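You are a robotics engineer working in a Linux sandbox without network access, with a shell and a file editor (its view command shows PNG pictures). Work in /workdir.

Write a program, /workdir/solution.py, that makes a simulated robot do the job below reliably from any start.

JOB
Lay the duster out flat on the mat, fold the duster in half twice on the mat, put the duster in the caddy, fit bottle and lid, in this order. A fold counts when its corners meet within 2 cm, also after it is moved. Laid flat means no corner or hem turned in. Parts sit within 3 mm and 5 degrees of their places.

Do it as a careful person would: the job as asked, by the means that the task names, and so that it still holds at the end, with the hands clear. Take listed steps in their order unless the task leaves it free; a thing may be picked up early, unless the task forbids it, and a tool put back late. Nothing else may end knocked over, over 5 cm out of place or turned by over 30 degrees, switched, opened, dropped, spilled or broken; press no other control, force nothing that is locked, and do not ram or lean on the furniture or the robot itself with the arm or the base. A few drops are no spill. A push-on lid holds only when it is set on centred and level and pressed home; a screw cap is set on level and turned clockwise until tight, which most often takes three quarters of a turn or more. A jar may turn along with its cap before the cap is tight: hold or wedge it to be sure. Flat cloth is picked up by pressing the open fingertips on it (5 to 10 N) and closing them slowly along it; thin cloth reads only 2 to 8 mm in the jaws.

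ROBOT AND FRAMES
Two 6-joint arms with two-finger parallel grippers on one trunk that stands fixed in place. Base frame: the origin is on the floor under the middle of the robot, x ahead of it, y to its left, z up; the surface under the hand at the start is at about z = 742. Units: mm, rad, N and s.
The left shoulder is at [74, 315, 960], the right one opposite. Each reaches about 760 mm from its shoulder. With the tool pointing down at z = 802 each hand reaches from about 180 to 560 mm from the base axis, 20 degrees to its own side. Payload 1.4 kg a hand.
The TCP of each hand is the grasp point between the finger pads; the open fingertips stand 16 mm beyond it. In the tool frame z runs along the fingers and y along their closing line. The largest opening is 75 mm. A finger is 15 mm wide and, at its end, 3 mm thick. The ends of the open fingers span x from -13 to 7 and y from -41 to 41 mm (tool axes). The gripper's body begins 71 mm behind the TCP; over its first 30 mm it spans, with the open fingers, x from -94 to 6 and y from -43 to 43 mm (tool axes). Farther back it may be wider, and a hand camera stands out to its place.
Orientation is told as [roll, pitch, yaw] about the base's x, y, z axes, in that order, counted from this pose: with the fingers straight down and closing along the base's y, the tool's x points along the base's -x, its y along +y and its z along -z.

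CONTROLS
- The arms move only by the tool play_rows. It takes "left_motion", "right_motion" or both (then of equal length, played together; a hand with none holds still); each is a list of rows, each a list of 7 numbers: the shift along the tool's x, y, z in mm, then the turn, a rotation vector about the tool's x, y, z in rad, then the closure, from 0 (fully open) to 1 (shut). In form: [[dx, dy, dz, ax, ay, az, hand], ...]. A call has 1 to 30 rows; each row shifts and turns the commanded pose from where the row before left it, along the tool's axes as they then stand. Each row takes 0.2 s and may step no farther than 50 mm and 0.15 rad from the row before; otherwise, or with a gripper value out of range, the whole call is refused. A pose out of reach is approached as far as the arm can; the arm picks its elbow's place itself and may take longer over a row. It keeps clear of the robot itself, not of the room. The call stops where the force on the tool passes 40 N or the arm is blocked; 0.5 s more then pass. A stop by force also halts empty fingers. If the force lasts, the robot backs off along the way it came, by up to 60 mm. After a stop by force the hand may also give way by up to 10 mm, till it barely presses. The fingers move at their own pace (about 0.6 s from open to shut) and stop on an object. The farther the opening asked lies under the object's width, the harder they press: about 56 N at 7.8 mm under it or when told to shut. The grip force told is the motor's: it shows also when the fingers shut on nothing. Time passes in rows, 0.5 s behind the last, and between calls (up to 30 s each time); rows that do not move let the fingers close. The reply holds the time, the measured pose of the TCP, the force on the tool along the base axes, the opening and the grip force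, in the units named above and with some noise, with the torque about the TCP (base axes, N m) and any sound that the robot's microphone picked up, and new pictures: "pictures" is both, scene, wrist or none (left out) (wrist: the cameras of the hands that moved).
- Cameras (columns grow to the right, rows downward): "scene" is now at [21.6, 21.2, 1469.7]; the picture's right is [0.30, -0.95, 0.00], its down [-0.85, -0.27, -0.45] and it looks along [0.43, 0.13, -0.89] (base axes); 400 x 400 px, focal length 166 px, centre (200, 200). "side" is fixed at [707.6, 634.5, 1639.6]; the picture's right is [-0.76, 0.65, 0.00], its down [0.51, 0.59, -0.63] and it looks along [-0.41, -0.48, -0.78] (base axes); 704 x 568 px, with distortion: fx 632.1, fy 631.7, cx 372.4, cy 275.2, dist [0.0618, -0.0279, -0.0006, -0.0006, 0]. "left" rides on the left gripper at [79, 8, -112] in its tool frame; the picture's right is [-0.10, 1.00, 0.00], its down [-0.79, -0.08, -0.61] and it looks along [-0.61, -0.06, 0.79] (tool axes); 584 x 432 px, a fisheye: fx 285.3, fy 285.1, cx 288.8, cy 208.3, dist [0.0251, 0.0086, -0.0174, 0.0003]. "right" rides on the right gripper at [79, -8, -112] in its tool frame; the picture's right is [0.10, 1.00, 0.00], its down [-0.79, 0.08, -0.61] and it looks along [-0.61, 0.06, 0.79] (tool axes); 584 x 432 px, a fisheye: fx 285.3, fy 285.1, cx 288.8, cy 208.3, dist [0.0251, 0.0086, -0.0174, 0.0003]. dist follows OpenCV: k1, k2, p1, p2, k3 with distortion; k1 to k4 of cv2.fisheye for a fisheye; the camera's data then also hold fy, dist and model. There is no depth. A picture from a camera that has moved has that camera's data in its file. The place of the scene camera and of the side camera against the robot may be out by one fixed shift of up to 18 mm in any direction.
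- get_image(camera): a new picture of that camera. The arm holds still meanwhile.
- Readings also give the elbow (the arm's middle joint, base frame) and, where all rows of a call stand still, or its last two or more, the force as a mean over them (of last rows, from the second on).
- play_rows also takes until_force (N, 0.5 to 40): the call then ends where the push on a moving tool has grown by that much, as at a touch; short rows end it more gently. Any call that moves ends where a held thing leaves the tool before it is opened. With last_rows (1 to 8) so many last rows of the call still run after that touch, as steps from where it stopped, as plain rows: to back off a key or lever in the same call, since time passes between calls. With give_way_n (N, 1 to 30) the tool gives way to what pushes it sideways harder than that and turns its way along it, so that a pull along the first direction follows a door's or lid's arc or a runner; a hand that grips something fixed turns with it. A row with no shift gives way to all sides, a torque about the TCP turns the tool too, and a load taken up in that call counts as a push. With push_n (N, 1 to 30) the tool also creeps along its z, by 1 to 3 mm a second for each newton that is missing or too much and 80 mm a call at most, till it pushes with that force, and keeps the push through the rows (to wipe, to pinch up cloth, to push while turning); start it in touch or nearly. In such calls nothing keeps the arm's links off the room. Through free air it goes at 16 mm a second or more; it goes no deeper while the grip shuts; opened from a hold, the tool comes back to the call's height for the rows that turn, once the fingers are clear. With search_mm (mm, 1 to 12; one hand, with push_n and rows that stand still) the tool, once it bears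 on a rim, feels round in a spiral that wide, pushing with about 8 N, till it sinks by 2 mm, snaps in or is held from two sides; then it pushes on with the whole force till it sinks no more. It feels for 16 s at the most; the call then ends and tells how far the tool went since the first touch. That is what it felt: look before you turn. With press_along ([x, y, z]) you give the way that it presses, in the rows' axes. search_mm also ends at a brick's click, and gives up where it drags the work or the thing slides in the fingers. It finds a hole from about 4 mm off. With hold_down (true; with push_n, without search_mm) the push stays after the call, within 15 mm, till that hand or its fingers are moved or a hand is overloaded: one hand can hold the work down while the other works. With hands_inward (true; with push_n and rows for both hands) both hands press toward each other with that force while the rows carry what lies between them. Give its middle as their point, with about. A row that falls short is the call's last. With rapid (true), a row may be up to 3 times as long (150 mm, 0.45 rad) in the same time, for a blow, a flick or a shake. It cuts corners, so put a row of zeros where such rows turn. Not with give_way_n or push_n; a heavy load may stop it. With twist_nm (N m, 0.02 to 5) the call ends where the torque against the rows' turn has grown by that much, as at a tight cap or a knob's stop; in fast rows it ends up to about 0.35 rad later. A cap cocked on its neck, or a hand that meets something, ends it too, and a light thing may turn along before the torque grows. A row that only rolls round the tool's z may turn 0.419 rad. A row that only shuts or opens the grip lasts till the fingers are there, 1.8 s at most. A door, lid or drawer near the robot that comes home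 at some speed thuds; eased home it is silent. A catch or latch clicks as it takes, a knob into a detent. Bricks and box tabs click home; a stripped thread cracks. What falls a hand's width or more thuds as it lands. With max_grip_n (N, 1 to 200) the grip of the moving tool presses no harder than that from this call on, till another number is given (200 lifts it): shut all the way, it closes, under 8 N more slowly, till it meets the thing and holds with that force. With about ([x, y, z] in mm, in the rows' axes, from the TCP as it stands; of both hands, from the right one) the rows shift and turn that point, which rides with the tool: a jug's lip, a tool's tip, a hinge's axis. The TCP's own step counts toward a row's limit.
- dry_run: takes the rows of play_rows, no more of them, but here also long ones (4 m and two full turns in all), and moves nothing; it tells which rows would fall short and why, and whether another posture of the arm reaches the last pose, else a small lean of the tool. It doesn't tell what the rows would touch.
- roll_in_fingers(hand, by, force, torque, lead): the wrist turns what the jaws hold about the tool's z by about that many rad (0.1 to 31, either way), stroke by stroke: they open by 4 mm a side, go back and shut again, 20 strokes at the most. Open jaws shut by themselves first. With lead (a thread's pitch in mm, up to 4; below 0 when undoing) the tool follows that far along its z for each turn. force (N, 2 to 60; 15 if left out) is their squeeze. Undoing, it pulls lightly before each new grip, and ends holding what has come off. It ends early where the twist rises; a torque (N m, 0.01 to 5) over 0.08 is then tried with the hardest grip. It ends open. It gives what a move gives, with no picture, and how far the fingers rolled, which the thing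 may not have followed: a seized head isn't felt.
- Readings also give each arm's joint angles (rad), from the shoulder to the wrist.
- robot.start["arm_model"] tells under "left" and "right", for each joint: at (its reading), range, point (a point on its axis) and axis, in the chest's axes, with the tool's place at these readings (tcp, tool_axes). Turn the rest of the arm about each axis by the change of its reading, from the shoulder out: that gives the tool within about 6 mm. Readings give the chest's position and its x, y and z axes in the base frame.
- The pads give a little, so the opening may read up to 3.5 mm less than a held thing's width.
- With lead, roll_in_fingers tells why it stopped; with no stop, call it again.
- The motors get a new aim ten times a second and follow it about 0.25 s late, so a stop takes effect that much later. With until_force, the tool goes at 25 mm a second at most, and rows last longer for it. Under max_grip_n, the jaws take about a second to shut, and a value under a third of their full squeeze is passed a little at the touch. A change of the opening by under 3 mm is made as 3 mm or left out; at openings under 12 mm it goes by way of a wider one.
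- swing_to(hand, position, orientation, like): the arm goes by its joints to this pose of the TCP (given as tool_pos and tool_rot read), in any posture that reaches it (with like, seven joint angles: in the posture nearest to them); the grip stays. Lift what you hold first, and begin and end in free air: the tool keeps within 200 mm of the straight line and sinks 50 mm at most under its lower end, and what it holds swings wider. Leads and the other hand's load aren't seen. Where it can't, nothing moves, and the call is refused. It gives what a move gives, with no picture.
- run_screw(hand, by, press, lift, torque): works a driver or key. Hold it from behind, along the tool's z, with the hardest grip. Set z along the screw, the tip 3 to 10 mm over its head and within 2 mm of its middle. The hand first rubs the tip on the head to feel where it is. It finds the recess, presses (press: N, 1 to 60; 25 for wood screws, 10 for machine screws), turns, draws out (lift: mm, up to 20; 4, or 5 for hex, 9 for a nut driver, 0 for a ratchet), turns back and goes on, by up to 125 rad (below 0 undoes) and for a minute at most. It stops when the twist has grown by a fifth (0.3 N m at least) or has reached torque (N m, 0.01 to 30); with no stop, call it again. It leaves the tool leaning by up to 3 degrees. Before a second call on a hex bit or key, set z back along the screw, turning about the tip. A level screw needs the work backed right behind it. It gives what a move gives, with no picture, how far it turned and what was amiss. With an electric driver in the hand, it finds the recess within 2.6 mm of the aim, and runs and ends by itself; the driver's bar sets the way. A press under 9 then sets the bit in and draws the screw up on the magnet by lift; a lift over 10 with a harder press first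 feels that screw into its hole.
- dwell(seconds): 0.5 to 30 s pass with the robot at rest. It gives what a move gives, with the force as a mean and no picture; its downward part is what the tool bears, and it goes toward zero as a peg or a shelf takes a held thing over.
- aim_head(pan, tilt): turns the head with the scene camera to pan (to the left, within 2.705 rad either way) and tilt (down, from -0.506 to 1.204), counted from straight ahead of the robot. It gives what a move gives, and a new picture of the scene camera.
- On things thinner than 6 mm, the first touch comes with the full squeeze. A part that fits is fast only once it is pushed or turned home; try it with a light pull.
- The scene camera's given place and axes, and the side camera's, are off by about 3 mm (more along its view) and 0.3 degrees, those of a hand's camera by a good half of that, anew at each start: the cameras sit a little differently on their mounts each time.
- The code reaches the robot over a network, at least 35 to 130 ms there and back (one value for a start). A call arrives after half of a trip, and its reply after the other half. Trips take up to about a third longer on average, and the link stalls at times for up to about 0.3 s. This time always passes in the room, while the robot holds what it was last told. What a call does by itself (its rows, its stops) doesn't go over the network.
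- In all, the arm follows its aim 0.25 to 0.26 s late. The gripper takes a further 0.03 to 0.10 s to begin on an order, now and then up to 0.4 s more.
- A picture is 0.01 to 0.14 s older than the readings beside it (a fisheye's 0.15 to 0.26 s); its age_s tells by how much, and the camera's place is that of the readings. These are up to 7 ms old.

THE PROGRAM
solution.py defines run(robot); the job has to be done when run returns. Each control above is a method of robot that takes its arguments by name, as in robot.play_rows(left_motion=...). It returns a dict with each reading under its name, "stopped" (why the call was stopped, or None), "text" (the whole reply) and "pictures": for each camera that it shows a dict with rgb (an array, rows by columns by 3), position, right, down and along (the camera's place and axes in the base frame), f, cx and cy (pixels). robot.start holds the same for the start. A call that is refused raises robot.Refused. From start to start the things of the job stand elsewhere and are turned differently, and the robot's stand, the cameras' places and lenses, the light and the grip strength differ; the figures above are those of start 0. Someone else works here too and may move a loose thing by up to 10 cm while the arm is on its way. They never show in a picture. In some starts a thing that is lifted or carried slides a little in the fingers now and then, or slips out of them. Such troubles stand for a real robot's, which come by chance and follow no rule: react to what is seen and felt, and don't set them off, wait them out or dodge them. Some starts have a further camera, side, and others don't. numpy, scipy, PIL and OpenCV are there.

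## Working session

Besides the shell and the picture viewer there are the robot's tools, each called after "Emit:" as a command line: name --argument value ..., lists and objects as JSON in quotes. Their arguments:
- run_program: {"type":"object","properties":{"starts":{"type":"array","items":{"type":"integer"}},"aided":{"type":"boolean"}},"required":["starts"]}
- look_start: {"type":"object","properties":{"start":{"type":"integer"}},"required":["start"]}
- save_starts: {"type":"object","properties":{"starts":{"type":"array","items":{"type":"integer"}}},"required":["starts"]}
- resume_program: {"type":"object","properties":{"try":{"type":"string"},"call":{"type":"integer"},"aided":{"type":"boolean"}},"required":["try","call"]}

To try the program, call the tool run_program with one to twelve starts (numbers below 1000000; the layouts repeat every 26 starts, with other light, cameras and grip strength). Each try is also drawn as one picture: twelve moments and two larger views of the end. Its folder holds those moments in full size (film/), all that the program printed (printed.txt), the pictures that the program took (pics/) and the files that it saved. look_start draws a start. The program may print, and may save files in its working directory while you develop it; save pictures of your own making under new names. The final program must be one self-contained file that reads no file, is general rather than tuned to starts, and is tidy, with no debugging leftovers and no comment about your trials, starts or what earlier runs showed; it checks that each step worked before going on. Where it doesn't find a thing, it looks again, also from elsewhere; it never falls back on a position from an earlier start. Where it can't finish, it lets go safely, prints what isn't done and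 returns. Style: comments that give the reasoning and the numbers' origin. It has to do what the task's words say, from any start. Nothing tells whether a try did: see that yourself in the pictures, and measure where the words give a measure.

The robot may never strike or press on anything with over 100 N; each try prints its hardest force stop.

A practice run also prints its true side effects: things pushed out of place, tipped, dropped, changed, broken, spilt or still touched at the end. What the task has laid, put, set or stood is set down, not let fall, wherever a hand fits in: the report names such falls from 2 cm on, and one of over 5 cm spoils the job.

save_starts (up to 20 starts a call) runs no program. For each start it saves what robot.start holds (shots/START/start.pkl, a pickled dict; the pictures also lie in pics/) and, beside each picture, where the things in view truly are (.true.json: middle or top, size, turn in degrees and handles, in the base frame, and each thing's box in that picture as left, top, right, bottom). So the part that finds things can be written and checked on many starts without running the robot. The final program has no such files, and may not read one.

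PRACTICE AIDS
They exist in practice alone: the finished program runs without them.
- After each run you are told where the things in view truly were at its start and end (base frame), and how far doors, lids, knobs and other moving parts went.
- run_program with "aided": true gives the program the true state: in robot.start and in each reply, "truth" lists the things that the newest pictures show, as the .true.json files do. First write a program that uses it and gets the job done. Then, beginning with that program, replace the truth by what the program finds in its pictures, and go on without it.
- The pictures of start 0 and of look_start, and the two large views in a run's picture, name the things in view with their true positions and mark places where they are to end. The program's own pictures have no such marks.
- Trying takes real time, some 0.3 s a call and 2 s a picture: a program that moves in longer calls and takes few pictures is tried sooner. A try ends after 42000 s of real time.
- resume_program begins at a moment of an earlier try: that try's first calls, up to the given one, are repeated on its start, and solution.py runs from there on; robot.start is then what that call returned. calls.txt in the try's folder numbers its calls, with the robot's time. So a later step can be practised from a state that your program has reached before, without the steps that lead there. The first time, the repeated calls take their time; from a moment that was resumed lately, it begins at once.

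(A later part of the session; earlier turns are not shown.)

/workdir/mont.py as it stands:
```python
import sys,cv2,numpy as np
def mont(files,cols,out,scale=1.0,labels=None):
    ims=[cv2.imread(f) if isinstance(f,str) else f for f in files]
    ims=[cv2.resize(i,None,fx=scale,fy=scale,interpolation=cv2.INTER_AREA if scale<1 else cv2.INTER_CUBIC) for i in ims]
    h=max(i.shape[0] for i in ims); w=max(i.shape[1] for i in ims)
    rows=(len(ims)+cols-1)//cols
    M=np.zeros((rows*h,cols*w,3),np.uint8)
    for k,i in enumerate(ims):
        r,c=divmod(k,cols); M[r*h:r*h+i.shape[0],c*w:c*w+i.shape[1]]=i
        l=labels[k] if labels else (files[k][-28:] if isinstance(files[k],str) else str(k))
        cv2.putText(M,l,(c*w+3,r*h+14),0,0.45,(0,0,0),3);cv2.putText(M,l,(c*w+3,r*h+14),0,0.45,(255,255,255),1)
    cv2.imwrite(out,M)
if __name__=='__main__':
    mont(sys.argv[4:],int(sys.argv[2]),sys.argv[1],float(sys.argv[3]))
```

```bash
cd /workdir; cat src/p08_opening.py src/p09_folding.py src/p11_main.py
```

```text
# ----------------------------------------------------------------------------
# Opening the duster out
# ----------------------------------------------------------------------------

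def work_square(rig):
    """Where the duster is laid out: well on the mat, and as near both arms as that allows."""
    return Square(rig.floor.nearest((430, 0), DUSTER / 2 + 15), rig.floor.yaw, DUSTER / 2)


def draw_out(rig, hand):
    """Lifts the duster by one hand and trails it across the mat, ending low and still holding it."""
    floor, stance = rig.floor, rig.arms[hand].stance
    near, wide = max(floor.local(np.array([300.0, 0.0]))[0], -160), SIDE[hand] * (floor.half[1] - 25)
    start, end, middle = floor.place((near + 180, -wide)), floor.place((near, wide)), work_square(rig).centre
    park(rig, [OTHER[hand]])

    def over(place, height, yaw, most=1.8):
        return {hand: Stance(at(place, MAT_Z + height), wrist_yaw(hand, place, yaw, most))}

    # It is lifted over the middle of the mat, where a slip does no harm. Its diagonal is 417 mm.
    rig.line((over((stance.tips[:2] + middle) / 2, 200, stance.yaw), 35), (over(middle, 425, stance.yaw, 0.8), 40))
    if hand in holding(rig):
        back = heading(start - end)
        rig.line((over(start, 425, back, 0.3), 40), still=1)
        rig.line((over(start + 100 * unit(end - start), 385, back, 0.5), 30), (over(end, 90, back, 1.0), 30))


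class Spreading:
    """The way in which both hands, from these stances, lift the duster, stretch it and lay it down."""

    TOP = MAT_Z + DUSTER + 20

    def __init__(self, rig, stances, body):
        self.rig, self.stances, self.floor = rig, stances, rig.floor
        left, right = stances["left"].tips[:2], stances["right"].tips[:2]
        self.width, self.middle = norm(left - right), (left + right) / 2
        self.twist = wrap(self.floor.yaw + np.pi / 2 - heading(left - right))
        # The held hem is drawn away from the robot or toward it, whichever keeps the same
        # face up: turning the duster over would twist the corners in the jaws.
        self.way = 1 if cross2(unit(left - right), body - self.middle) > -25 else -1
        # Along the mat: a run of 400 mm drags the far hem 100 mm, as far as the arms' reach allows.
        origin = self.floor.local(np.zeros(2))[0]
        self.end = self.way * np.clip(self.way * (origin + 430) + 170, 110, 190)
        self.start = np.clip(self.end - 400 * self.way, origin + 200, min(MAT_HALF + 15, origin + 720))
        self.hang = np.clip(self.start, origin + 300, origin + 480)

    def yaw(self, hand, place, share=1.0):
        """The hand's yaw, counted from its bearing, when it has turned along with the duster."""
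        stance = self.stances[hand]
        home = bearing(hand, stance.tips)
        return wrap(stance.yaw - home) + share * self.twist + home - bearing(hand, place)

    def hold(self, middle, z, width, share=1.0):
        across = along(self.floor.yaw + np.pi / 2 - (1 - share) * self.twist) * width / 2
        places = {hand: middle + side * across for hand, side in SIDE.items()}
        return {hand: Stance(at(p, z), bearing(hand, p) + np.clip(self.yaw(hand, p, share), -1.8, 1.8))
                for hand, p in places.items()}

    def hold_at(self, ahead, z, width):
        """The hold so far along the mat; a wide one moves toward the mat's middle."""
        play = max(self.floor.half[1] - 15 - max(width, DUSTER) / 2, 0)
        return self.hold(self.floor.place((ahead, np.clip(self.floor.local(np.zeros(2))[1], -play, play))), z, width)

    def lift(self):
        width = max(self.width - 12, min(self.width, 220))
        top = self.hold_at(self.hang, self.TOP, width)
        centre = (top["left"].tips + top["right"].tips)[:2] / 2
        return [(self.hold(self.middle + (centre - self.middle) * share, z, width, share), 35)
                for share, z in ((0.1, 860), (0.4, 960), (0.8, 1030))] + [(top, 35)]

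    def landing(self, width):
        """The stances at the end, and how far the hands must turn against the duster to have them."""
        ends, cost = self.hold_at(self.end, MAT_Z + 3, width), 0.0
        for hand, stance in ends.items():
            found = stances_at(self.rig, hand, stance.tips, [stance.yaw]) or [(2.5, stance)]
            ends[hand] = found[0][1]
            cost += abs(wrap(ends[hand].yaw - bearing(hand, stance.tips)) - self.yaw(hand, stance.tips))
        return ends, cost

    def is_clear(self):
        return self.rig.path_clearance(straight(self.stances, self.lift())) > 0

    def stretch(self):
        """Parts the hands until the soft arms stay behind their command, and tells the width."""
        arms = self.rig.arms
        width = norm(arms["left"].stance.tips - arms["right"].stance.tips)
        while width < DUSTER * np.sqrt(2) and len(holding(self.rig)) == 2:
            width += 20
            self.rig.line((self.hold_at(self.hang, self.TOP, width), 10), still=1)
            reached = norm(arms["left"].tips() - arms["right"].tips())
            say('stretch', width, reached, arms['left'].force, arms['right'].force) #DEV
            if width - reached > 13:
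                return reached - 4
        return width

    def run(self):
        rig, way = self.rig, self.way
        rig.line(*self.lift())
        width = self.stretch()
        dev_look(rig, [], 'hang') #DEV
        if len(holding(rig)) < 2:
            return
        ends = self.landing(width)[0]
        back, out = at(-way * self.floor.axes[0], 0), at(self.floor.axes[1], 0)
        high = MAT_Z + (275 if way > 0 else 245)
        say('lay way', way, 'start', float(self.start), 'end', float(self.end), 'twist', self.twist, 'width', width, 'release', DEV.get('release')) #DEV
        # The free hem meets the mat while the hands move on, so it trails instead of curling
        # under. The hands land moving a little toward each other, so the corners trail too.
        rig.line((self.hold_at(self.start, high + 25, width), 30), (self.hold_at(self.start + 130 * way, high - 55, width), 26),
                 ({hand: s.moved(45 * back + 28 * UP) for hand, s in ends.items()}, 30),
                 ({hand: s.moved(10 * back + 10 * UP) for hand, s in ends.items()}, 15),
                 ({hand: s.moved(-3 * SIDE[hand] * out) for hand, s in ends.items()}, 6))
        let_go(rig, SIDE)


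def best_pair(rig, duster, least, style):
    """Grips for both hands on what is most likely one hem, or None if no pair is worth `least`."""
    pairs = []
    for i, a in enumerate(duster.corners[:5]):
        for b in duster.corners[i + 1:9]:
            length = norm(a.tip - b.tip)
            worth = a.quality * (0.35 + 0.65 * ramp(b.quality, 0, 0.8))
            worth *= 0.3 + 0.7 * ramp(duster.bulge(a.tip, b.tip), 30, 12)
            worth *= 0.15 + 0.85 * ramp(length, 170, 265) * ramp(length, 330, 307)
            if worth > least and 200 < length < 370:
                pairs += [(worth, a, b), (worth, b, a)]
    best = least, None
    for worth, left, right in sorted(pairs, key=lambda p: -p[0]):
        if worth <= best[0] or left.tip[1] < right.tip[1] - 110:
            continue
        choices = [(a, b) for a in spot_grips(rig, "left", left, style, (right.tip - left.tip)[:2])[:6]
                   for b in spot_grips(rig, "right", right, style, (left.tip - right.tip)[:2])[:6]]
        for a, b in sorted(choices, key=lambda pair: pair[0].cost + pair[1].cost)[:14]:
            spreading = Spreading(rig, {"left": a.shut(), "right": b.shut()}, duster.centre)
            value = worth * np.exp(-0.12 * (a.cost + b.cost) - 0.1 * abs(spreading.twist))
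            if value > best[0]:
                value *= np.exp(-0.25 * spreading.landing(250)[1])
            if value > best[0] and spreading.is_clear():
                best = value, {"left": a, "right": b}
    say('pair', best[0], least) #DEV
    return best[1]


def best_first_grip(rig, duster, style, hem):
    """One hand's grip on the likeliest corner, or on its longer hem; the hand on the mat's side trails it out more easily."""
    best = 0.0, None
    for corner in duster.corners[:6]:
        longer = int(np.argmax(corner.runs))
        spot = corner.hem_spot(longer, min(corner.runs[longer] - 25, 110)) if hem and corner.runs[longer] > 75 else corner
        for hand in SIDE:
            for grip in spot_grips(rig, hand, spot, style)[:1]:
                value = corner.quality * np.exp(-0.25 * grip.cost + SIDE[hand] * (rig.mat.centre[1] - 40) / 500)
                best = max(best, (value, {hand: grip}), key=lambda b: b[0])
    return best[1]


def best_second_grip(rig, hand, duster, style):
    """The free hand's grip on the trailed-out duster: the held corner's neighbour, if that shows.

    The opposite corner would give two stacked triangles, so a point on one of its hems is taken instead."""
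    held, spots, best = rig.arms[OTHER[hand]].stance, [], (0.0, None)
    for corner in duster.corners[:8]:
        length = norm(corner.tip - held.tips)
        if length > 335:
            spots.append((0.15 * corner.quality, corner))
            spots += [(corner.quality * (0.3 + 0.6 * ramp(run, 75, 155)), corner.hem_spot(hem, min(run - 25, 130)))
                      for hem, run in enumerate(corner.runs) if run >= 75]
        elif length > 205:
            spots.append((corner.quality * (0.6 + 1.6 * ramp(length, 215, 245) * ramp(length, 305, 280)), corner))
    for worth, spot in sorted(spots, key=lambda s: -s[0]):
        for grip in spot_grips(rig, hand, spot, style)[:5] if worth > best[0] else []:
            if Spreading(rig, {hand: grip.shut(), OTHER[hand]: held}, duster.centre).is_clear():
                best = max(best, (worth * np.exp(-0.15 * grip.cost), {hand: grip}), key=lambda b: b[0])
                break
    return best[1]


def spread_once(rig, duster, stuck, style):
    """One round of opening the duster out. Every round tends to free more of its hem and corners."""
    best = duster.corners[0].quality if duster.corners else 0
    least = max(best * (0.22 - 0.18 * ramp(duster.spread, 0.4, 0.8)), 0.02)
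    grips = None if stuck else best_pair(rig, duster, least, style)
    if grips is None:
        grips = best_first_grip(rig, duster, style, hem=stuck % 2 == 0 and stuck > 0)
        if grips is None:
            raise Failed("no corner of the duster is in reach")
        park(rig, [hand for hand in SIDE if hand not in grips])
    hands = take_hold(rig, grips, style)
    if len(hands) == 1:
        draw_out(rig, hands[0])
        free = OTHER[hands[0]]
        if hands[0] in holding(rig):
            duster = survey(rig, [free], Square(work_square(rig).place((-20, 50 * SIDE[free])), 0, 140), 380)
            grips = best_second_grip(rig, free, duster, style)
            if grips is not None:
                take_hold(rig, grips, style)
    if len(holding(rig)) == 2:
        Spreading(rig, {hand: arm.stance for hand, arm in rig.arms.items()}, duster.centre).run()
    for hand in holding(rig):
        # With one hand left on it, it is trailed out and set down rather than dropped.
        if rig.arms[hand].stance.tips[2] > MAT_Z + 100:
            draw_out(rig, hand)
        rig.line(({hand: rig.arms[hand].stance.raised_to(MAT_Z + 3)}, 18))
        let_go(rig, [hand])


def flat_corners(duster, mat):
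    """The four corners (near right, far right, far left, near left) if the duster lies flat, else None.

    A corner that is turned in leaves a blunt outline and short sides; a turned-in hem or a pleat, too little area."""
    if duster.spread < 0.93 or duster.unseen:
        return None
    corners = sorted(duster.corners[:4], key=lambda c: heading(mat.axes @ (c.tip[:2] - duster.centre)))
    if len(corners) < 4 or any(c.quality < 0.25 or mat.outside(c.tip) > 0 for c in corners):
        return None
    for a, b in zip(corners, corners[1:] + corners[:1]):
        if abs(norm(a.tip - b.tip) - DUSTER) > 18 or duster.bulge(a.tip, b.tip) > 12:
            return None
    return corners


def flatten(rig, rounds=14):
    """Opens the duster out until it lies flat on the mat, and returns how it lies."""
    work, before, stuck = work_square(rig), 0.0, 0
    for number in range(rounds):
        try:
            duster = survey(rig, SIDE, Square(work.centre, work.yaw, work.half + 25))
            style = 0
            if dev_round(rig, duster): return duster #DEV
            style = DEV['style'] #DEV
            if flat_corners(duster, rig.mat) is not None:
                return duster
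            # A round that opened nothing would only repeat itself: two layers were pinched as one.
            failed = duster.spread < min(before + 0.03, 0.62)
            stuck, before = stuck + failed, 0.0 if failed else duster.spread
            spread_once(rig, duster, stuck * failed, style)
        except Failed as failure:
            print("while opening out the duster:", failure)
            say('FAILED', failure) #DEV
            retreat(rig)
    raise Failed("the duster does not lie flat")


# ----------------------------------------------------------------------------
# Folding the duster and putting it away
#
# A fold is draped: the duster is pinched on its middle line and lifted, so
# that its halves hang against each other, and is then laid down trailing.
# ----------------------------------------------------------------------------

FOLD_BITE = 44.0


def drape(rig, hands, end, way):
    """Lifts what the hands hold, and lays it down along `way` until the middle of the hold is at `end`."""
    stances = {hand: rig.arms[hand].stance for hand in hands}
    middle = np.mean([stance.tips[:2] for stance in stances.values()], axis=0)

    def over(place, height):
        return {hand: stance.moved(at(place - middle, 0)).raised_to(MAT_Z + height) for hand, stance in stances.items()}

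    # Half of the duster less the ridge in the jaws hangs about 128 mm; the run drags it 110 mm further.
    start = end - 240 * way
    start[0] = max(start[0], 215)   # nearer than this the hands meet the robot's beam
    rig.line((over(middle, 165), 20), still=2)
    dev_look(rig, hands, 'draped') #DEV
    if len(holding(rig)) < len(hands):
        raise Failed("the duster slipped out of the jaws")
    rig.line((over(start, 150), 25), (over(start + 70 * way, 108), 20), (over(end - 35 * way, 26), 20), (over(end, 12), 12), still=1)
    rig.settle(hands, tries=1)
    dev_look(rig, hands, 'laid') #DEV
    # The ridge that was in the jaws still stands; the rear finger tips it over forward.
    rig.grip(dict.fromkeys(hands, 26), still=1)
    dev_look(rig, hands, 'opened') #DEV
    rig.line((over(end + 42 * way, 12), 10), (over(end + 46 * way, 100), 30))


def check_fold(rig, around, way, size):
    """The folded duster's rectangle. Corners that miss each other by 2 cm make it 1 cm longer, or skew."""
    duster = survey(rig, SIDE, Square(around, rig.floor.yaw, np.array(size) / 2 + 25), 360)
    box = duster.rectangle(way)
    stray = box.outside(duster.border)
    dev_fold(rig, duster, box, stray) #DEV
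    return box


def fold_once(rig, duster):
    """Both hands fold the flat duster by the middles of its side hems; the fold ends at the far side."""
    box, grips = duster.rectangle(rig.floor.axes[0]), {}
    way = box.axes[0]
    for hand, side in SIDE.items():
        spot = Spot(box.place((0, side * box.half[1])), side * box.axes[1], duster.eye)
        choices = grips_at(rig, hand, spot, -15 * spot.out, way, FOLD_BITE)
        if not choices:
            raise Failed("the duster's hem is out of reach")
        grips[hand] = choices[0]
    for _ in range(2):
        pinch(rig, grips)
        if len(holding(rig)) == 2:
            break
        rig.line((rig.shifted(grips, -28 * UP), 12))
        let_go(rig, SIDE)
    else:
        raise Failed("the hands got no hold on the duster's hems")
    middle = rig.floor.nearest((400, box.centre[1]), (DUSTER / 4 + 25, DUSTER / 2 + 5))
    drape(rig, SIDE, middle + (DUSTER / 4 - 18) * way, way)
    return check_fold(rig, middle, way, (DUSTER / 2, DUSTER))


def fold_again(rig, strip):
    """One hand folds the strip by its middle; the fold ends at the caddy's side."""
    way = -strip.axes[1]
    middle = rig.floor.nearest(strip.place((0, -70)), DUSTER / 4 + 30)
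    end = middle + (DUSTER / 4 - 18) * way
    spot = Spot(strip.place((strip.half[0], 0)), strip.axes[0], at(strip.centre, 1100))
    choices = [(grip.cost + (grip.stance.moved(at(end - strip.centre, 12)).lean(hand) or 0), hand, grip)
               for hand in SIDE for grip in grips_at(rig, hand, spot, strip.centre - spot.tip[:2], way, FOLD_BITE)[:1]]
    if not choices:
        raise Failed("the folded duster is out of reach")
    _, hand, grip = min(choices, key=lambda choice: choice[0])
    park(rig, [OTHER[hand]])
    if not pinch(rig, {hand: grip}, force=8):
        raise Failed("the hand got no hold on the folded duster")
    drape(rig, [hand], end, way)
    return check_fold(rig, middle, strip.axes[0], (DUSTER / 2, DUSTER / 2))


def put_away(rig, packet):
    """Takes the folded duster by its last fold and trails it over the caddy's rim, which keeps its layers together."""
    locate_caddy(rig)
    hand, caddy = "right", rig.caddy
    spot = Spot(packet.place((0, -packet.half[1])), -packet.axes[1], at(packet.centre, 1100))
    choices = grips_at(rig, hand, spot, -17 * spot.out, -spot.out, FOLD_BITE, drawn=True)
    if DEV.get('edge'): choices = grips_at(rig, hand, spot, -15 * spot.out, left_of(spot.out), FOLD_BITE) #DEV
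    park(rig, [OTHER[hand]])
    if not choices or not pinch(rig, {hand: choices[0]}, force=8):
        raise Failed("the hand got no hold on the folded duster")
    stance = rig.arms[hand].stance
    way = max([*caddy.axes, *-caddy.axes], key=lambda axis: axis @ spot.out)
    yaw = stance.yaw + wrap(heading(way) - heading(spot.out))

    def over(past, z):
        return {hand: Stance(at(caddy.centre + (past - RIM_HALF) * way, z), yaw)}

    rig.line(({hand: stance.moved(at(-50 * spot.out, 140))}, 18), (over(-25, 925), 25), still=1)
    dev_look(rig, [hand], 'carried') #DEV
    if hand not in holding(rig):
        raise Failed("the duster slipped out of the jaws")
    rig.line((over(60, 880), 18), (over(130, 790), 16), (over(158, 757), 10), still=1)
    dev_look(rig, [hand], 'inside') #DEV
    rig.grip({hand: 20}, still=2)
    rig.line((over(166, 764), 8), (over(166, 860), 20))
    duster = Duster(look_at(rig, [hand], spread_over(caddy, 770), 330), caddy.centre, 150)
    box = duster.rectangle(caddy.axes[0])
    dev_fold(rig, duster, box, box.outside(duster.border)) #DEV


def run(robot):
    rig = Rig(robot)
    calibrate(rig)
    take_stock(rig)
    put_away(rig, fold_again(rig, fold_once(rig, flatten(rig))))
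    for part in (Bottle, Lid):
        fit_part(rig, part)
    park(rig, SIDE)
```

```bash
cd /workdir; cat src/dev.py e6.py mock.py rv.py; cat shots/0/pics/*scene*.true.json | head -60
```

```text
# ---- development only ----
import pickle, os, time
DEV = dict(views=[], truth=None, t=0, calls=0, log=[], rig=None)
def say(*a):
    s = ' '.join(np.array2string(np.asarray(x), precision=1, suppress_small=True) if isinstance(x, np.ndarray) else ('%.2f' % x if isinstance(x, float) else str(x)) for x in a)
    with open('dev.txt', 'a') as f: f.write('[%d %.0fs] %s\n' % (DEV['calls'], DEV['t'], s))
class TimeUp(BaseException): pass
class Spy:
    def __init__(s, robot): s.r = robot; s.start = robot.start; s.Refused = robot.Refused; DEV['truth'] = robot.start.get('truth')
    def __getattr__(s, n):
        f = getattr(s.r, n)
        def g(**k):
            if DEV['t'] > DEV.get('limit', 1e9): raise TimeUp()
            r = f(**k); DEV['calls'] += 1; DEV['t'] = r.get('t', DEV['t'])
            if r.get('truth'):
                old = {t['name'] + ('T' if 'top' in t else ''): t for t in DEV['truth'] or []}
                old.update({t['name'] + ('T' if 'top' in t else ''): t for t in r['truth']}); DEV['truth'] = list(old.values())
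            if r.get('stopped'): say('STOPPED', r['stopped'], '|', r.get('text','')[:0])
            if 'sound' in r.get('text', '') or 'heard' in r.get('text', ''): say('SOUND', [l for l in r['text'].split('\n') if 'sound' in l or 'heard' in l])
            return r
        return g
def truth(name, top=False):
    for t in DEV['truth'] or []:
        if t['name'] == name and ('top' in t) == top: return t
def keep(view, label=''):
    d = {k: (np.packbits(v) if k == 'covered' else v) for k, v in view.__dict__.items() if k not in ('smooth', 'share', 'rgb')}
    os.makedirs('views', exist_ok=True); n = len(DEV['views']); DEV['views'].append(0)
    cv2.imwrite('views/%03d.png' % n, view.rgb[:, :, ::-1])
    pickle.dump((d, label, DEV['truth'], DEV['calls'], DEV['rig'] and DEV['rig'].mat and DEV['rig'].mat.__dict__), open('views/%03d.pkl' % n, 'wb'))
    du = truth('duster')
    say('view', n, label, getattr(view, 'hand', ''), getattr(view, 'support', ''), *([view.surprise * [1, 1, 1, 57, 57, 57]] if hasattr(view, 'surprise') else []), *([np.array(du['own_corners']).astype(int).tolist(), du['lies_open']] if du else []))
    return view
_look = Rig.look
def _look2(self, hand, *a, **k):
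    DEV['rig'] = self
    import sys
    v=_look(self, hand, *a, **k); v.hand=hand; v.width=self.arms[hand].width
    return keep(v, sys._getframe(1).f_code.co_name.replace('<listcomp>','look_at'))
Rig.look = _look2
def side_view(rig, label='side'):
    try: keep(View(rig.robot.get_image(camera='side')['pictures']['side']), label)
    except rig.robot.Refused: pass
def _flat(o):
    if isinstance(o, Spy): return None
    if type(o).__name__ in globals() and hasattr(o, '__dict__'): return ('__obj__', type(o).__name__, _flat(o.__dict__))
    if isinstance(o, dict): return {k: _flat(v) for k, v in o.items()}
    if isinstance(o, (list, tuple)): return type(o)(_flat(v) for v in o)
    return o
def _unflat(o):
    if isinstance(o, tuple) and len(o) == 3 and isinstance(o[0], str) and o[0] == '__obj__':
        x = object.__new__(globals()[o[1]]); x.__dict__.update(_unflat(o[2])); return x
    if isinstance(o, dict): return {k: _unflat(v) for k, v in o.items()}
    if isinstance(o, (list, tuple)): return type(o)(_unflat(v) for v in o)
    return o
def save_state(obj, name):
    pickle.dump((_flat(obj), DEV['truth']), open('state_%s.pkl' % name, 'wb')); say('STATE', name)
def load_state(path, robot):
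    obj, DEV['truth'] = pickle.load(open(path, 'rb')); obj = _unflat(obj); getattr(obj, 'rig', obj).robot = robot; return obj
try: DEV['var']=int(os.getcwd().split('start')[-1].split('_')[0])
except Exception: DEV['var']=0
def offset(rig):
    return at(rig.mat.centre-np.array(truth('mat',True)['top'][:2]),0)
def own(rig):
    return np.array(truth('duster')['own_corners'])+offset(rig)
def dev_pinch(rig,grips,shifts):
    for h,g in grips.items():
        c=g.spot; d=np.linalg.norm(own(rig)[:,:2]-c.tip[:2]-shifts[h][:2],axis=1) if truth('duster') else np.zeros(1)
        say('PINCH',h,type(c).__name__,c.tip,'q',float(getattr(c,'quality',0)),'angle',float(getattr(c,'angle',0)),'own',int(d.argmin()),float(d.min()),'bite',g.bite,'draw',g.draw,'cost',float(g.cost),'yaw',int(np.degrees(wrap(g.stance.yaw))),'pitch',g.stance.pitch,'shift',shifts[h],'err',rig.arms[h].tips()-g.stance.tips-shifts[h],'F',rig.arms[h].force)
def dev_look(rig,hands,label):
    if not DEV.get('looks',1): return
    for h in hands:
        v=View(rig.robot.get_image(camera=h)['pictures'][h]); a=rig.arms[h]; a.calibration.correct(v,a.read,a.q,a.lag(),None); v.hand=h; v.width=a.width
        keep(v,label); say('  tips',h,a.tips(),'w',a.width)
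    if label in ('hang','draped','carried','inside'):
        keep(View(rig.robot.get_image(camera='scene')['pictures']['scene']),label+'_scene'); side_view(rig,label+'_side')
def gaps(rig):
    c=own(rig); return np.array([np.linalg.norm(c[i]-c[j]) for i,j in ((0,1),(1,2),(2,3),(3,0),(0,2),(1,3))])
def dev_fold(rig,duster,box,stray):
    say('FOLD size',2*box.half,'at',box.centre,'yaw',box.yaw,'stray',float(stray.min()),float(stray.max()),'spread',duster.spread,*(['gaps',gaps(rig),'top',truth('duster')['top_z'],'open',truth('duster')['lies_open']] if truth('duster') else []))
def dev_part(rig,hand,part):
    rig.look(hand,learn=False); dev_parts(rig)
def dev_parts(rig):
    if truth('caddy'):
        c=Square(truth('caddy',True)['top'],np.radians(truth('caddy',True)['yaw']+90),0)
        say('  TRUE', *[x for n in ('polish bottle','caddy lid') for x in (n,c.local(truth(n)['centre']),truth(n)['foot_top_z'],truth(n)['yaw'],truth(n)['tilt'])],'caddy',truth('caddy')['centre'],truth('caddy')['yaw'])
def dev_round(rig,duster):
    n=DEV['round']=DEV.get('round',-1)+1; k=DEV['var']+n
    DEV['style']=k%3; DEV['side']=(DEV['var']//3+n)%4==3; DEV['release']=(DEV['var']//3+k)%3
    flat=flat_corners(duster,rig.mat) is not None; du=truth('duster')
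    say('ROUND',n,'spread',duster.spread,*(['true',du['lies_open'],'top',du['top_z'],'gaps',gaps(rig)] if du else []),'unseen',duster.unseen,[round(float(c.quality),2) for c in duster.corners[:6]],'FLAT' if flat else '', 'style',DEV['style'],DEV['side'],DEV['release'])
    return DEV.get('stop',lambda d:False)(duster)
def run(robot):
    robot=Spy(robot); rig=Rig(robot); DEV['limit']=470; DEV['edge']=DEV['var']%2
    try:
        calibrate(rig); DEV['rig']=rig; take_stock(rig)
        DEV['stop']=lambda d: DEV['t']>290 or (DEV['t']>235 and d.spread>.85)
        try:
            d=flatten(rig); say('FLATTEN ENDED',d.spread)
            if d.spread>.75:
                s=fold_once(rig,d); say('DONE fold1'); p=fold_again(rig,s); say('DONE fold2'); put_away(rig,p); say('DONE away')
        except Failed as e: say('FAILED cloth',e); retreat(rig)
        DEV['limit']=DEV['t']+300
        for part in (Bottle,Lid):
            try: fit_part(rig,part); say('DONE',part.name)
            except Failed as e: say('GAVE UP',e)
            dev_parts(rig)
        park(rig,SIDE)
    except TimeUp: say('TIME UP')
"""Kinematic stand-in for smoke tests: python3 mock.py START"""
import sys,os,pickle,json,glob,runpy,numpy as np,cv2
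from scipy.spatial.transform import Rotation
import lib
from lib import *
class Refused(Exception): pass
class Mock:
    Refused=Refused
    def __init__(s,n):
        s.start=pickle.load(open(f'/workdir/shots/{n}/start.pkl','rb')); s.t=0; s.T={}
        for f in glob.glob(f'/workdir/shots/{n}/pics/*.true.json'):
            j=json.load(open(f)); j=j if isinstance(j,list) else [v for v in j.values() if isinstance(v,list)][0]
            for t in j: s.T[t['name']+('T' if 'top' in t else '')]=t
        s.start['truth']=list(s.T.values()); s.mat=Square(s.T['matT']['top'],0,210)
        s.pose={h:(np.array(s.start[h+'_tool_pos']),Rotation.from_euler('xyz',s.start[h+'_tool_rot']).as_matrix()@FINGERS_DOWN) for h in SIDE}
        s.w={h:75. for h in SIDE}; s.held={h:False for h in SIDE}; s.scene=s.start['pictures']['scene']; s.k=0
        c=np.array(s.T['duster']['centre'][:2]); w=s.mat.nearest((430,0),165)
        s.shapes=[c+np.array([(-60,-60),(10,-110),(60,-30),(50,70),(-10,100),(-60,40)]),
                  w+np.array([(150,-150),(150,150),(-20,60),(-150,-150)]), w+np.array([(150,-150),(150,150),(-80,150),(-150,60),(-150,-150)]),
                  w+np.array([(150,-150),(150,150),(-150,150),(-150,-150)]), w+np.array([(0,-150),(0,150),(-150,150),(-150,-150)]),w+np.array([(0,-150),(0,0),(-150,0),(-150,-150)]),w+np.array([(0,0),(0,1),(1,0)])]
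        s.poly=s.shapes[0]; s.part={}
    def reply(s,**k):
        r=dict(t=s.t,stopped=None,text='',pictures={},truth=list(s.T.values()))
        for h in SIDE:
            p,R=s.pose[h]; r[h+'_tool_pos']=p.tolist(); r[h+'_tool_rot']=Rotation.from_matrix(R@FINGERS_DOWN).as_euler('xyz').tolist(); r[h+'_width']=s.w[h]; r[h+'_force']=[0,0,0]
        if all(s.held.values()) and s.pose['left'][0][2]>1000:
            d=s.pose['left'][0]-s.pose['right'][0]; over=max(norm(d)-275,0)/2
            for h in SIDE: r[h+'_tool_pos']=(s.pose[h][0]-SIDE[h]*unit(d)*over).tolist()
        r.update(k); return r
    def play_rows(s,**k):
        for h in SIDE:
            rows=k.get(h+'_motion')
            if not rows: continue
            assert len(rows)<=30
            for r in rows:
                assert norm(r[:3])<=50 and norm(r[3:6])<=.15 and 0<=r[6]<=1,r
                p,R=s.pose[h]; s.pose[h]=p+R@r[:3],R@turn(r[3:6]); w=75*(1-r[6])
                if w<1 and s.w[h]>2 and p[2]<790: s.held[h]=True
                if w>5 and s.held[h]:
                    s.held[h]=False
                    if not any(s.held.values()): s.k=min(s.k+1,len(s.shapes)-1); s.poly=s.shapes[s.k]
                s.w[h]=max(w,1.6*s.held[h])
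                for n,hz,ww in (('polish bottle',16,31),('caddy lid',17,32)):
                    c=np.array(s.T[n]['centre'])+hz*UP
                    if w<ww and (s.part.get(h)==n or norm(c-s.pose[h][0])<14):
                        s.part[h]=n; s.w[h]=ww; s.held[h]=False; s.T[n]['centre']=(s.pose[h][0]-hz*UP).tolist()
                    elif s.part.get(h)==n: s.part[h]=None; s.T[n]['centre'][2]=742+(52 if hz==16 else 20)
            n=len(rows)
        s.t+=.2*n+.6
        if sum(s.held.values())==1 and s.k==0 and s.t>0:
            h=[h for h in SIDE if s.held[h]][0]; p=s.pose[h][0][:2]; d=unit(s.mat.centre+(0,0)-p); e=np.array([-d[1],d[0]])
            if abs(s.mat.local(p)[1])>170: s.poly=np.array([p,p+d*260+e*75,p+d*390,p+d*290-e*50])
        return s.reply()
    def render(s,pic,hand=None):
        pic=dict(pic); v=View(pic); H,W=v.rgb.shape[:2]; uv=np.stack(np.meshgrid(np.arange(W),np.arange(H)),-1)
        P=v.on_plane(uv.reshape(-1,2),742); im=np.full((H*W,3),(150,155,160),np.float32)
        o=s.mat.outside(P); a=np.clip(.5-o/1.5,0,1)[:,None]; im=im*(1-a)+a*np.array((50,90,150))
        m=np.zeros((2000,2000),np.uint8); cv2.fillPoly(m,[np.round((s.poly+(0,400))*2).astype(np.int32)[:,::-1].copy()],1)
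        P=v.on_plane(uv.reshape(-1,2),744); I=np.clip(np.round((P[:,:2]+(0,400))*2),0,1999).astype(int); im[m[I[:,0],I[:,1]]>0]=(200,180,40)
        im=im.reshape(H,W,3)
        if hand: im[behind_gripper(uv,s.w[hand])]=40
        pic['rgb']=im.astype(np.uint8); return pic
    def get_image(s,camera):
        if camera=='side': raise Refused()
        if camera=='scene': return s.reply(pictures={'scene':s.render(s.scene)})
        pic=dict(s.start['pictures'][camera]); off,M=hand_camera(camera); p,R=s.pose[camera]; A=R@M
        pic.update(position=p+R@off,right=A[:,0],down=A[:,1],along=A[:,2])
        return s.reply(pictures={camera:s.render(pic,camera)})
    def dwell(s,seconds): s.t+=seconds; return s.reply()
    def aim_head(s,pan,tilt):
        A=turn(pan*UP)@turn([0,tilt,0])@np.array([[0,0,1],[-1,0,0],[0,-1,0]]); s.scene=dict(s.scene,right=A[:,0],down=A[:,1],along=A[:,2]); s.t+=1
        return s.get_image('scene')
if __name__=='__main__':
    n=int(sys.argv[1]); d=f'/tmp/mock_start{n}'; os.system(f'rm -rf {d}; mkdir {d}'); m=Mock(n); os.chdir(d)
    G={'__name__':'sol'}; exec(compile(open('/workdir/solution.py').read(),'/workdir/solution.py','exec'),G)
    def fake(n,hz):
        def f(view,*a,**k):
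            t=m.T[n]; return at(t['centre'],741 if t['centre'][2]<800 else t['centre'][2]-hz), turn(np.radians(t['yaw'])*UP)
        return f
    for P,n,hz in ((G['Lid'],'caddy lid',20),(G['Bottle'],'polish bottle',52)):
        P.find=P.find_near=staticmethod(fake(n,hz)); P.is_home=staticmethod(lambda *a:True); P.caddy_under=staticmethod(lambda v,p,c:c)
    G['find_caddy']=lambda *a:G['Square'](m.T['caddyT']['top'],np.radians(m.T['caddyT']['yaw']+90),96.3)
    G['run'](m); print(sys.argv[1],'ended',m.t)
import sys,re
from ld import *
# rv.py run starts : top-down of the last survey before each ROUND/FOLD line
run=sys.argv[1]; ims=[];labs=[]; cols=int(sys.argv[3]) if len(sys.argv)>3 else 7
for s in sys.argv[2].split(','):
    last=None; row=[]
    for l in open(f'runs/{run}_start{s}/dev.txt'):
        m=re.search(r'view (\d+) look_at',l)
        if m: last=int(m[1])
        m=re.search(r'PINCH (left|right) (\w+) .* own (\d) (\S+)',l)
        if m and row: row[-1][1]+=' %s%s%s'%(m[1][0].upper() if m[2]=='Corner' else m[1][0],m[3],'' if float(m[4])<8 else '~')
        m=re.search(r'lifted \[(.*)\]',l)
        if m and row: row[-1][1]+=''.join('+' if .9<float(w)<20 else '-' for w in m[1].split(','))
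        if 'ROUND' in l or 'FOLD' in l: row.append([last,f's{s}' if not row else ''])
    for i,lab in (row+[[None,'']]*cols)[:cols]:
        if i is None: ims.append(np.zeros((10,10,3),np.uint8)); labs.append(''); continue
        v=load(run,s,i); im,px=shown(v,260,2.0,v.mat.centre-(30,0))
        if hasattr(v,'C'):
          for k,p in enumerate(v.C): cv2.putText(im,str(k),px(v.on_plane(v.project(p),744)[0]+(5,-8,0)),0,.45,(0,0,200),1)
        ims.append(im); labs.append(lab)
mont(ims,cols,'v/a.png',1.0,labs)
{"time_s": 0.0, "things": [{"name": "duster", "centre": [467.0, 121.0, 766.0], "corners": [[543.0, 183.0, 746.0], [515.0, 227.0, 743.0], [412.0, 44.0, 755.0], [478.0, 26.0, 743.0]], "top_z": 810.0, "own_corners": [[461.0, 108.0, 743.0], [478.0, 26.0, 743.0], [466.0, 182.0, 780.0], [530.0, 202.0, 743.0]], "lies_open": 0.2, "box": [192, 168, 221, 195]}, {"name": "mat", "top": [380.0, 100.0, 742.0], "size": [410.0, 410.0], "yaw": -90.0}, {"name": "caddy", "top": [340.0, -245.0, 744.0], "size": [188.0, 188.0], "yaw": -90.0}, {"name": "polish bottle", "centre": [534.0, 366.0, 792.0], "size": [32.0, 32.0, 104.0], "yaw": 109.0, "tilt": 0, "foot_top_z": [740.0, 844.0], "box": [164, 148, 172, 165]}, {"name": "caddy lid", "centre": [282.0, 457.0, 760.0], "size": [198.0, 198.0, 40.0], "yaw": -96.0, "tilt": 0, "foot_top_z": [740.0, 780.0], "box": [103, 174, 160, 218]}, {"name": "caddy", "centre": [364.0, -245.0, 767.0], "size": [196.0, 244.0, 55.0], "yaw": -90.0, "tilt": 0, "foot_top_z": [740.0, 795.0], "box": [254, 196, 308, 254]}]}
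```

```bash
cd /workdir; python3 rv.py 011 12,13,14,15,16,17 8; cp v/a.png v/b.png; python3 rv.py 011 18,19,20,21,22,23 8; for s in 12 13 14 15 16 17 18 19 20 21 22 23; do echo s$s $(grep -E 'ROUND' runs/011_start$s/dev.txt | awk '{print $2,$8}' | tr '\n' ' '); done; cat ld.py
```

```text
s12 40s] 0.24 127s] 0.49 184s] 0.78 228s] 0.81 272s] 0.72 316s] 0.71
s13 35s] 0.24 89s] 0.29 140s] 0.27 195s] 0.32 250s] 0.23 302s] 0.18
s14 35s] 0.21 108s] 0.50 169s] 0.51 244s] 0.61 324s] 0.47
s15 39s] 0.23 122s] 0.54 162s] 0.88 205s] 0.98 250s] 0.93
s16 32s] 0.19 78s] 0.16 147s] 0.17 202s] 0.26 244s] 0.21 300s] 0.23
s17 40s] 0.18 115s] 0.30 169s] 0.29 222s] 0.32 278s] 0.35 334s] 0.28
s18 35s] 0.23 110s] 0.46 156s] 0.96 196s] 0.98 247s] 0.92
s19 41s] 0.17 97s] 0.15 156s] 0.28 237s] 0.49 280s] 0.95
s20 37s] 0.23 92s] 0.32 176s] 0.53 229s] 0.75 298s] 0.75
s21 39s] 0.22 125s] 0.53 168s] 0.94 210s] 0.96 247s] 0.92
s22 41s] 0.20 100s] 0.31 180s] 0.48 237s] 0.48 335s] 0.35
s23 40s] 0.22 94s] 0.32 174s] 0.54 265s] 0.59 308s] 0.91
import pickle,glob,cv2,numpy as np
from lib import *
from mont import mont
def load(run,s,i):
    d=glob.glob(f'runs/{run}_start{s}')[0]
    if i<0: i+=len(glob.glob(d+'/views/*.png'))
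    im=cv2.imread(f'{d}/views/{i:03d}.png')
    if im is None: return None
    dd,label,tr,calls,mat=pickle.load(open(f'{d}/views/{i:03d}.pkl','rb'))
    v=object.__new__(View); v.__dict__.update(dd); v.rgb=im[:,:,::-1].copy()
    v.smooth=cv2.GaussianBlur(v.rgb.astype(np.float32),(0,0),0.7); v.share=v.smooth/(v.smooth.sum(2,keepdims=True)+20)
    if hasattr(v,'covered'): v.covered=np.unpackbits(v.covered).reshape(v.rgb.shape[:2])>0
    v.label=label; v.mat=Square(mat['centre'],mat['yaw'],mat['half']) if mat else None; v.truth={}
    for t in tr or []: v.truth[t['name']+('T' if 'top' in t else '')]=t
    if 'matT' in v.truth and mat:
        v.off=at(v.mat.centre-np.array(v.truth['matT']['top'][:2]),0); v.C=np.array(v.truth['duster']['own_corners'])+v.off
    return v
def ortho(v,c,half=200,res=1.0,z=744):
    g=np.arange(half,-half,-res); X,Y=np.meshgrid(c[0]+g,c[1]+g,indexing='ij')
    uv=v.project(np.c_[X.ravel(),Y.ravel(),np.full(X.size,z)]).reshape(*X.shape,2).astype(np.float32)
    return cv2.remap(v.rgb[:,:,::-1].copy(),uv[...,0],uv[...,1],cv2.INTER_CUBIC), lambda p:(int(round((c[1]+half-p[1])/res)),int(round((c[0]+half-p[0])/res)))
def shown(v,half=200,res=1.0,c=None):
    im,px=ortho(v,np.array(v.truth['duster']['centre'])[:2]+v.off[:2] if c is None else c,half,res)
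    im=cv2.convertScaleAbs(im,alpha=min(2.5,200/np.percentile(im[...,2],97)))
    if hasattr(v,'C'):
      for k,p in enumerate(v.C):
        q=v.on_plane(v.project(p),744)[0]; cv2.circle(im,px(q),int(7/res),(0,0,255) if p[2]<752 else (255,0,255),1)
    return im,px
def cover(v):
    if not hasattr(v,'covered'):
        uv=np.stack(np.meshgrid(np.arange(584),np.arange(432)),-1); v.covered=behind_gripper(uv,v.width)
    return v
```

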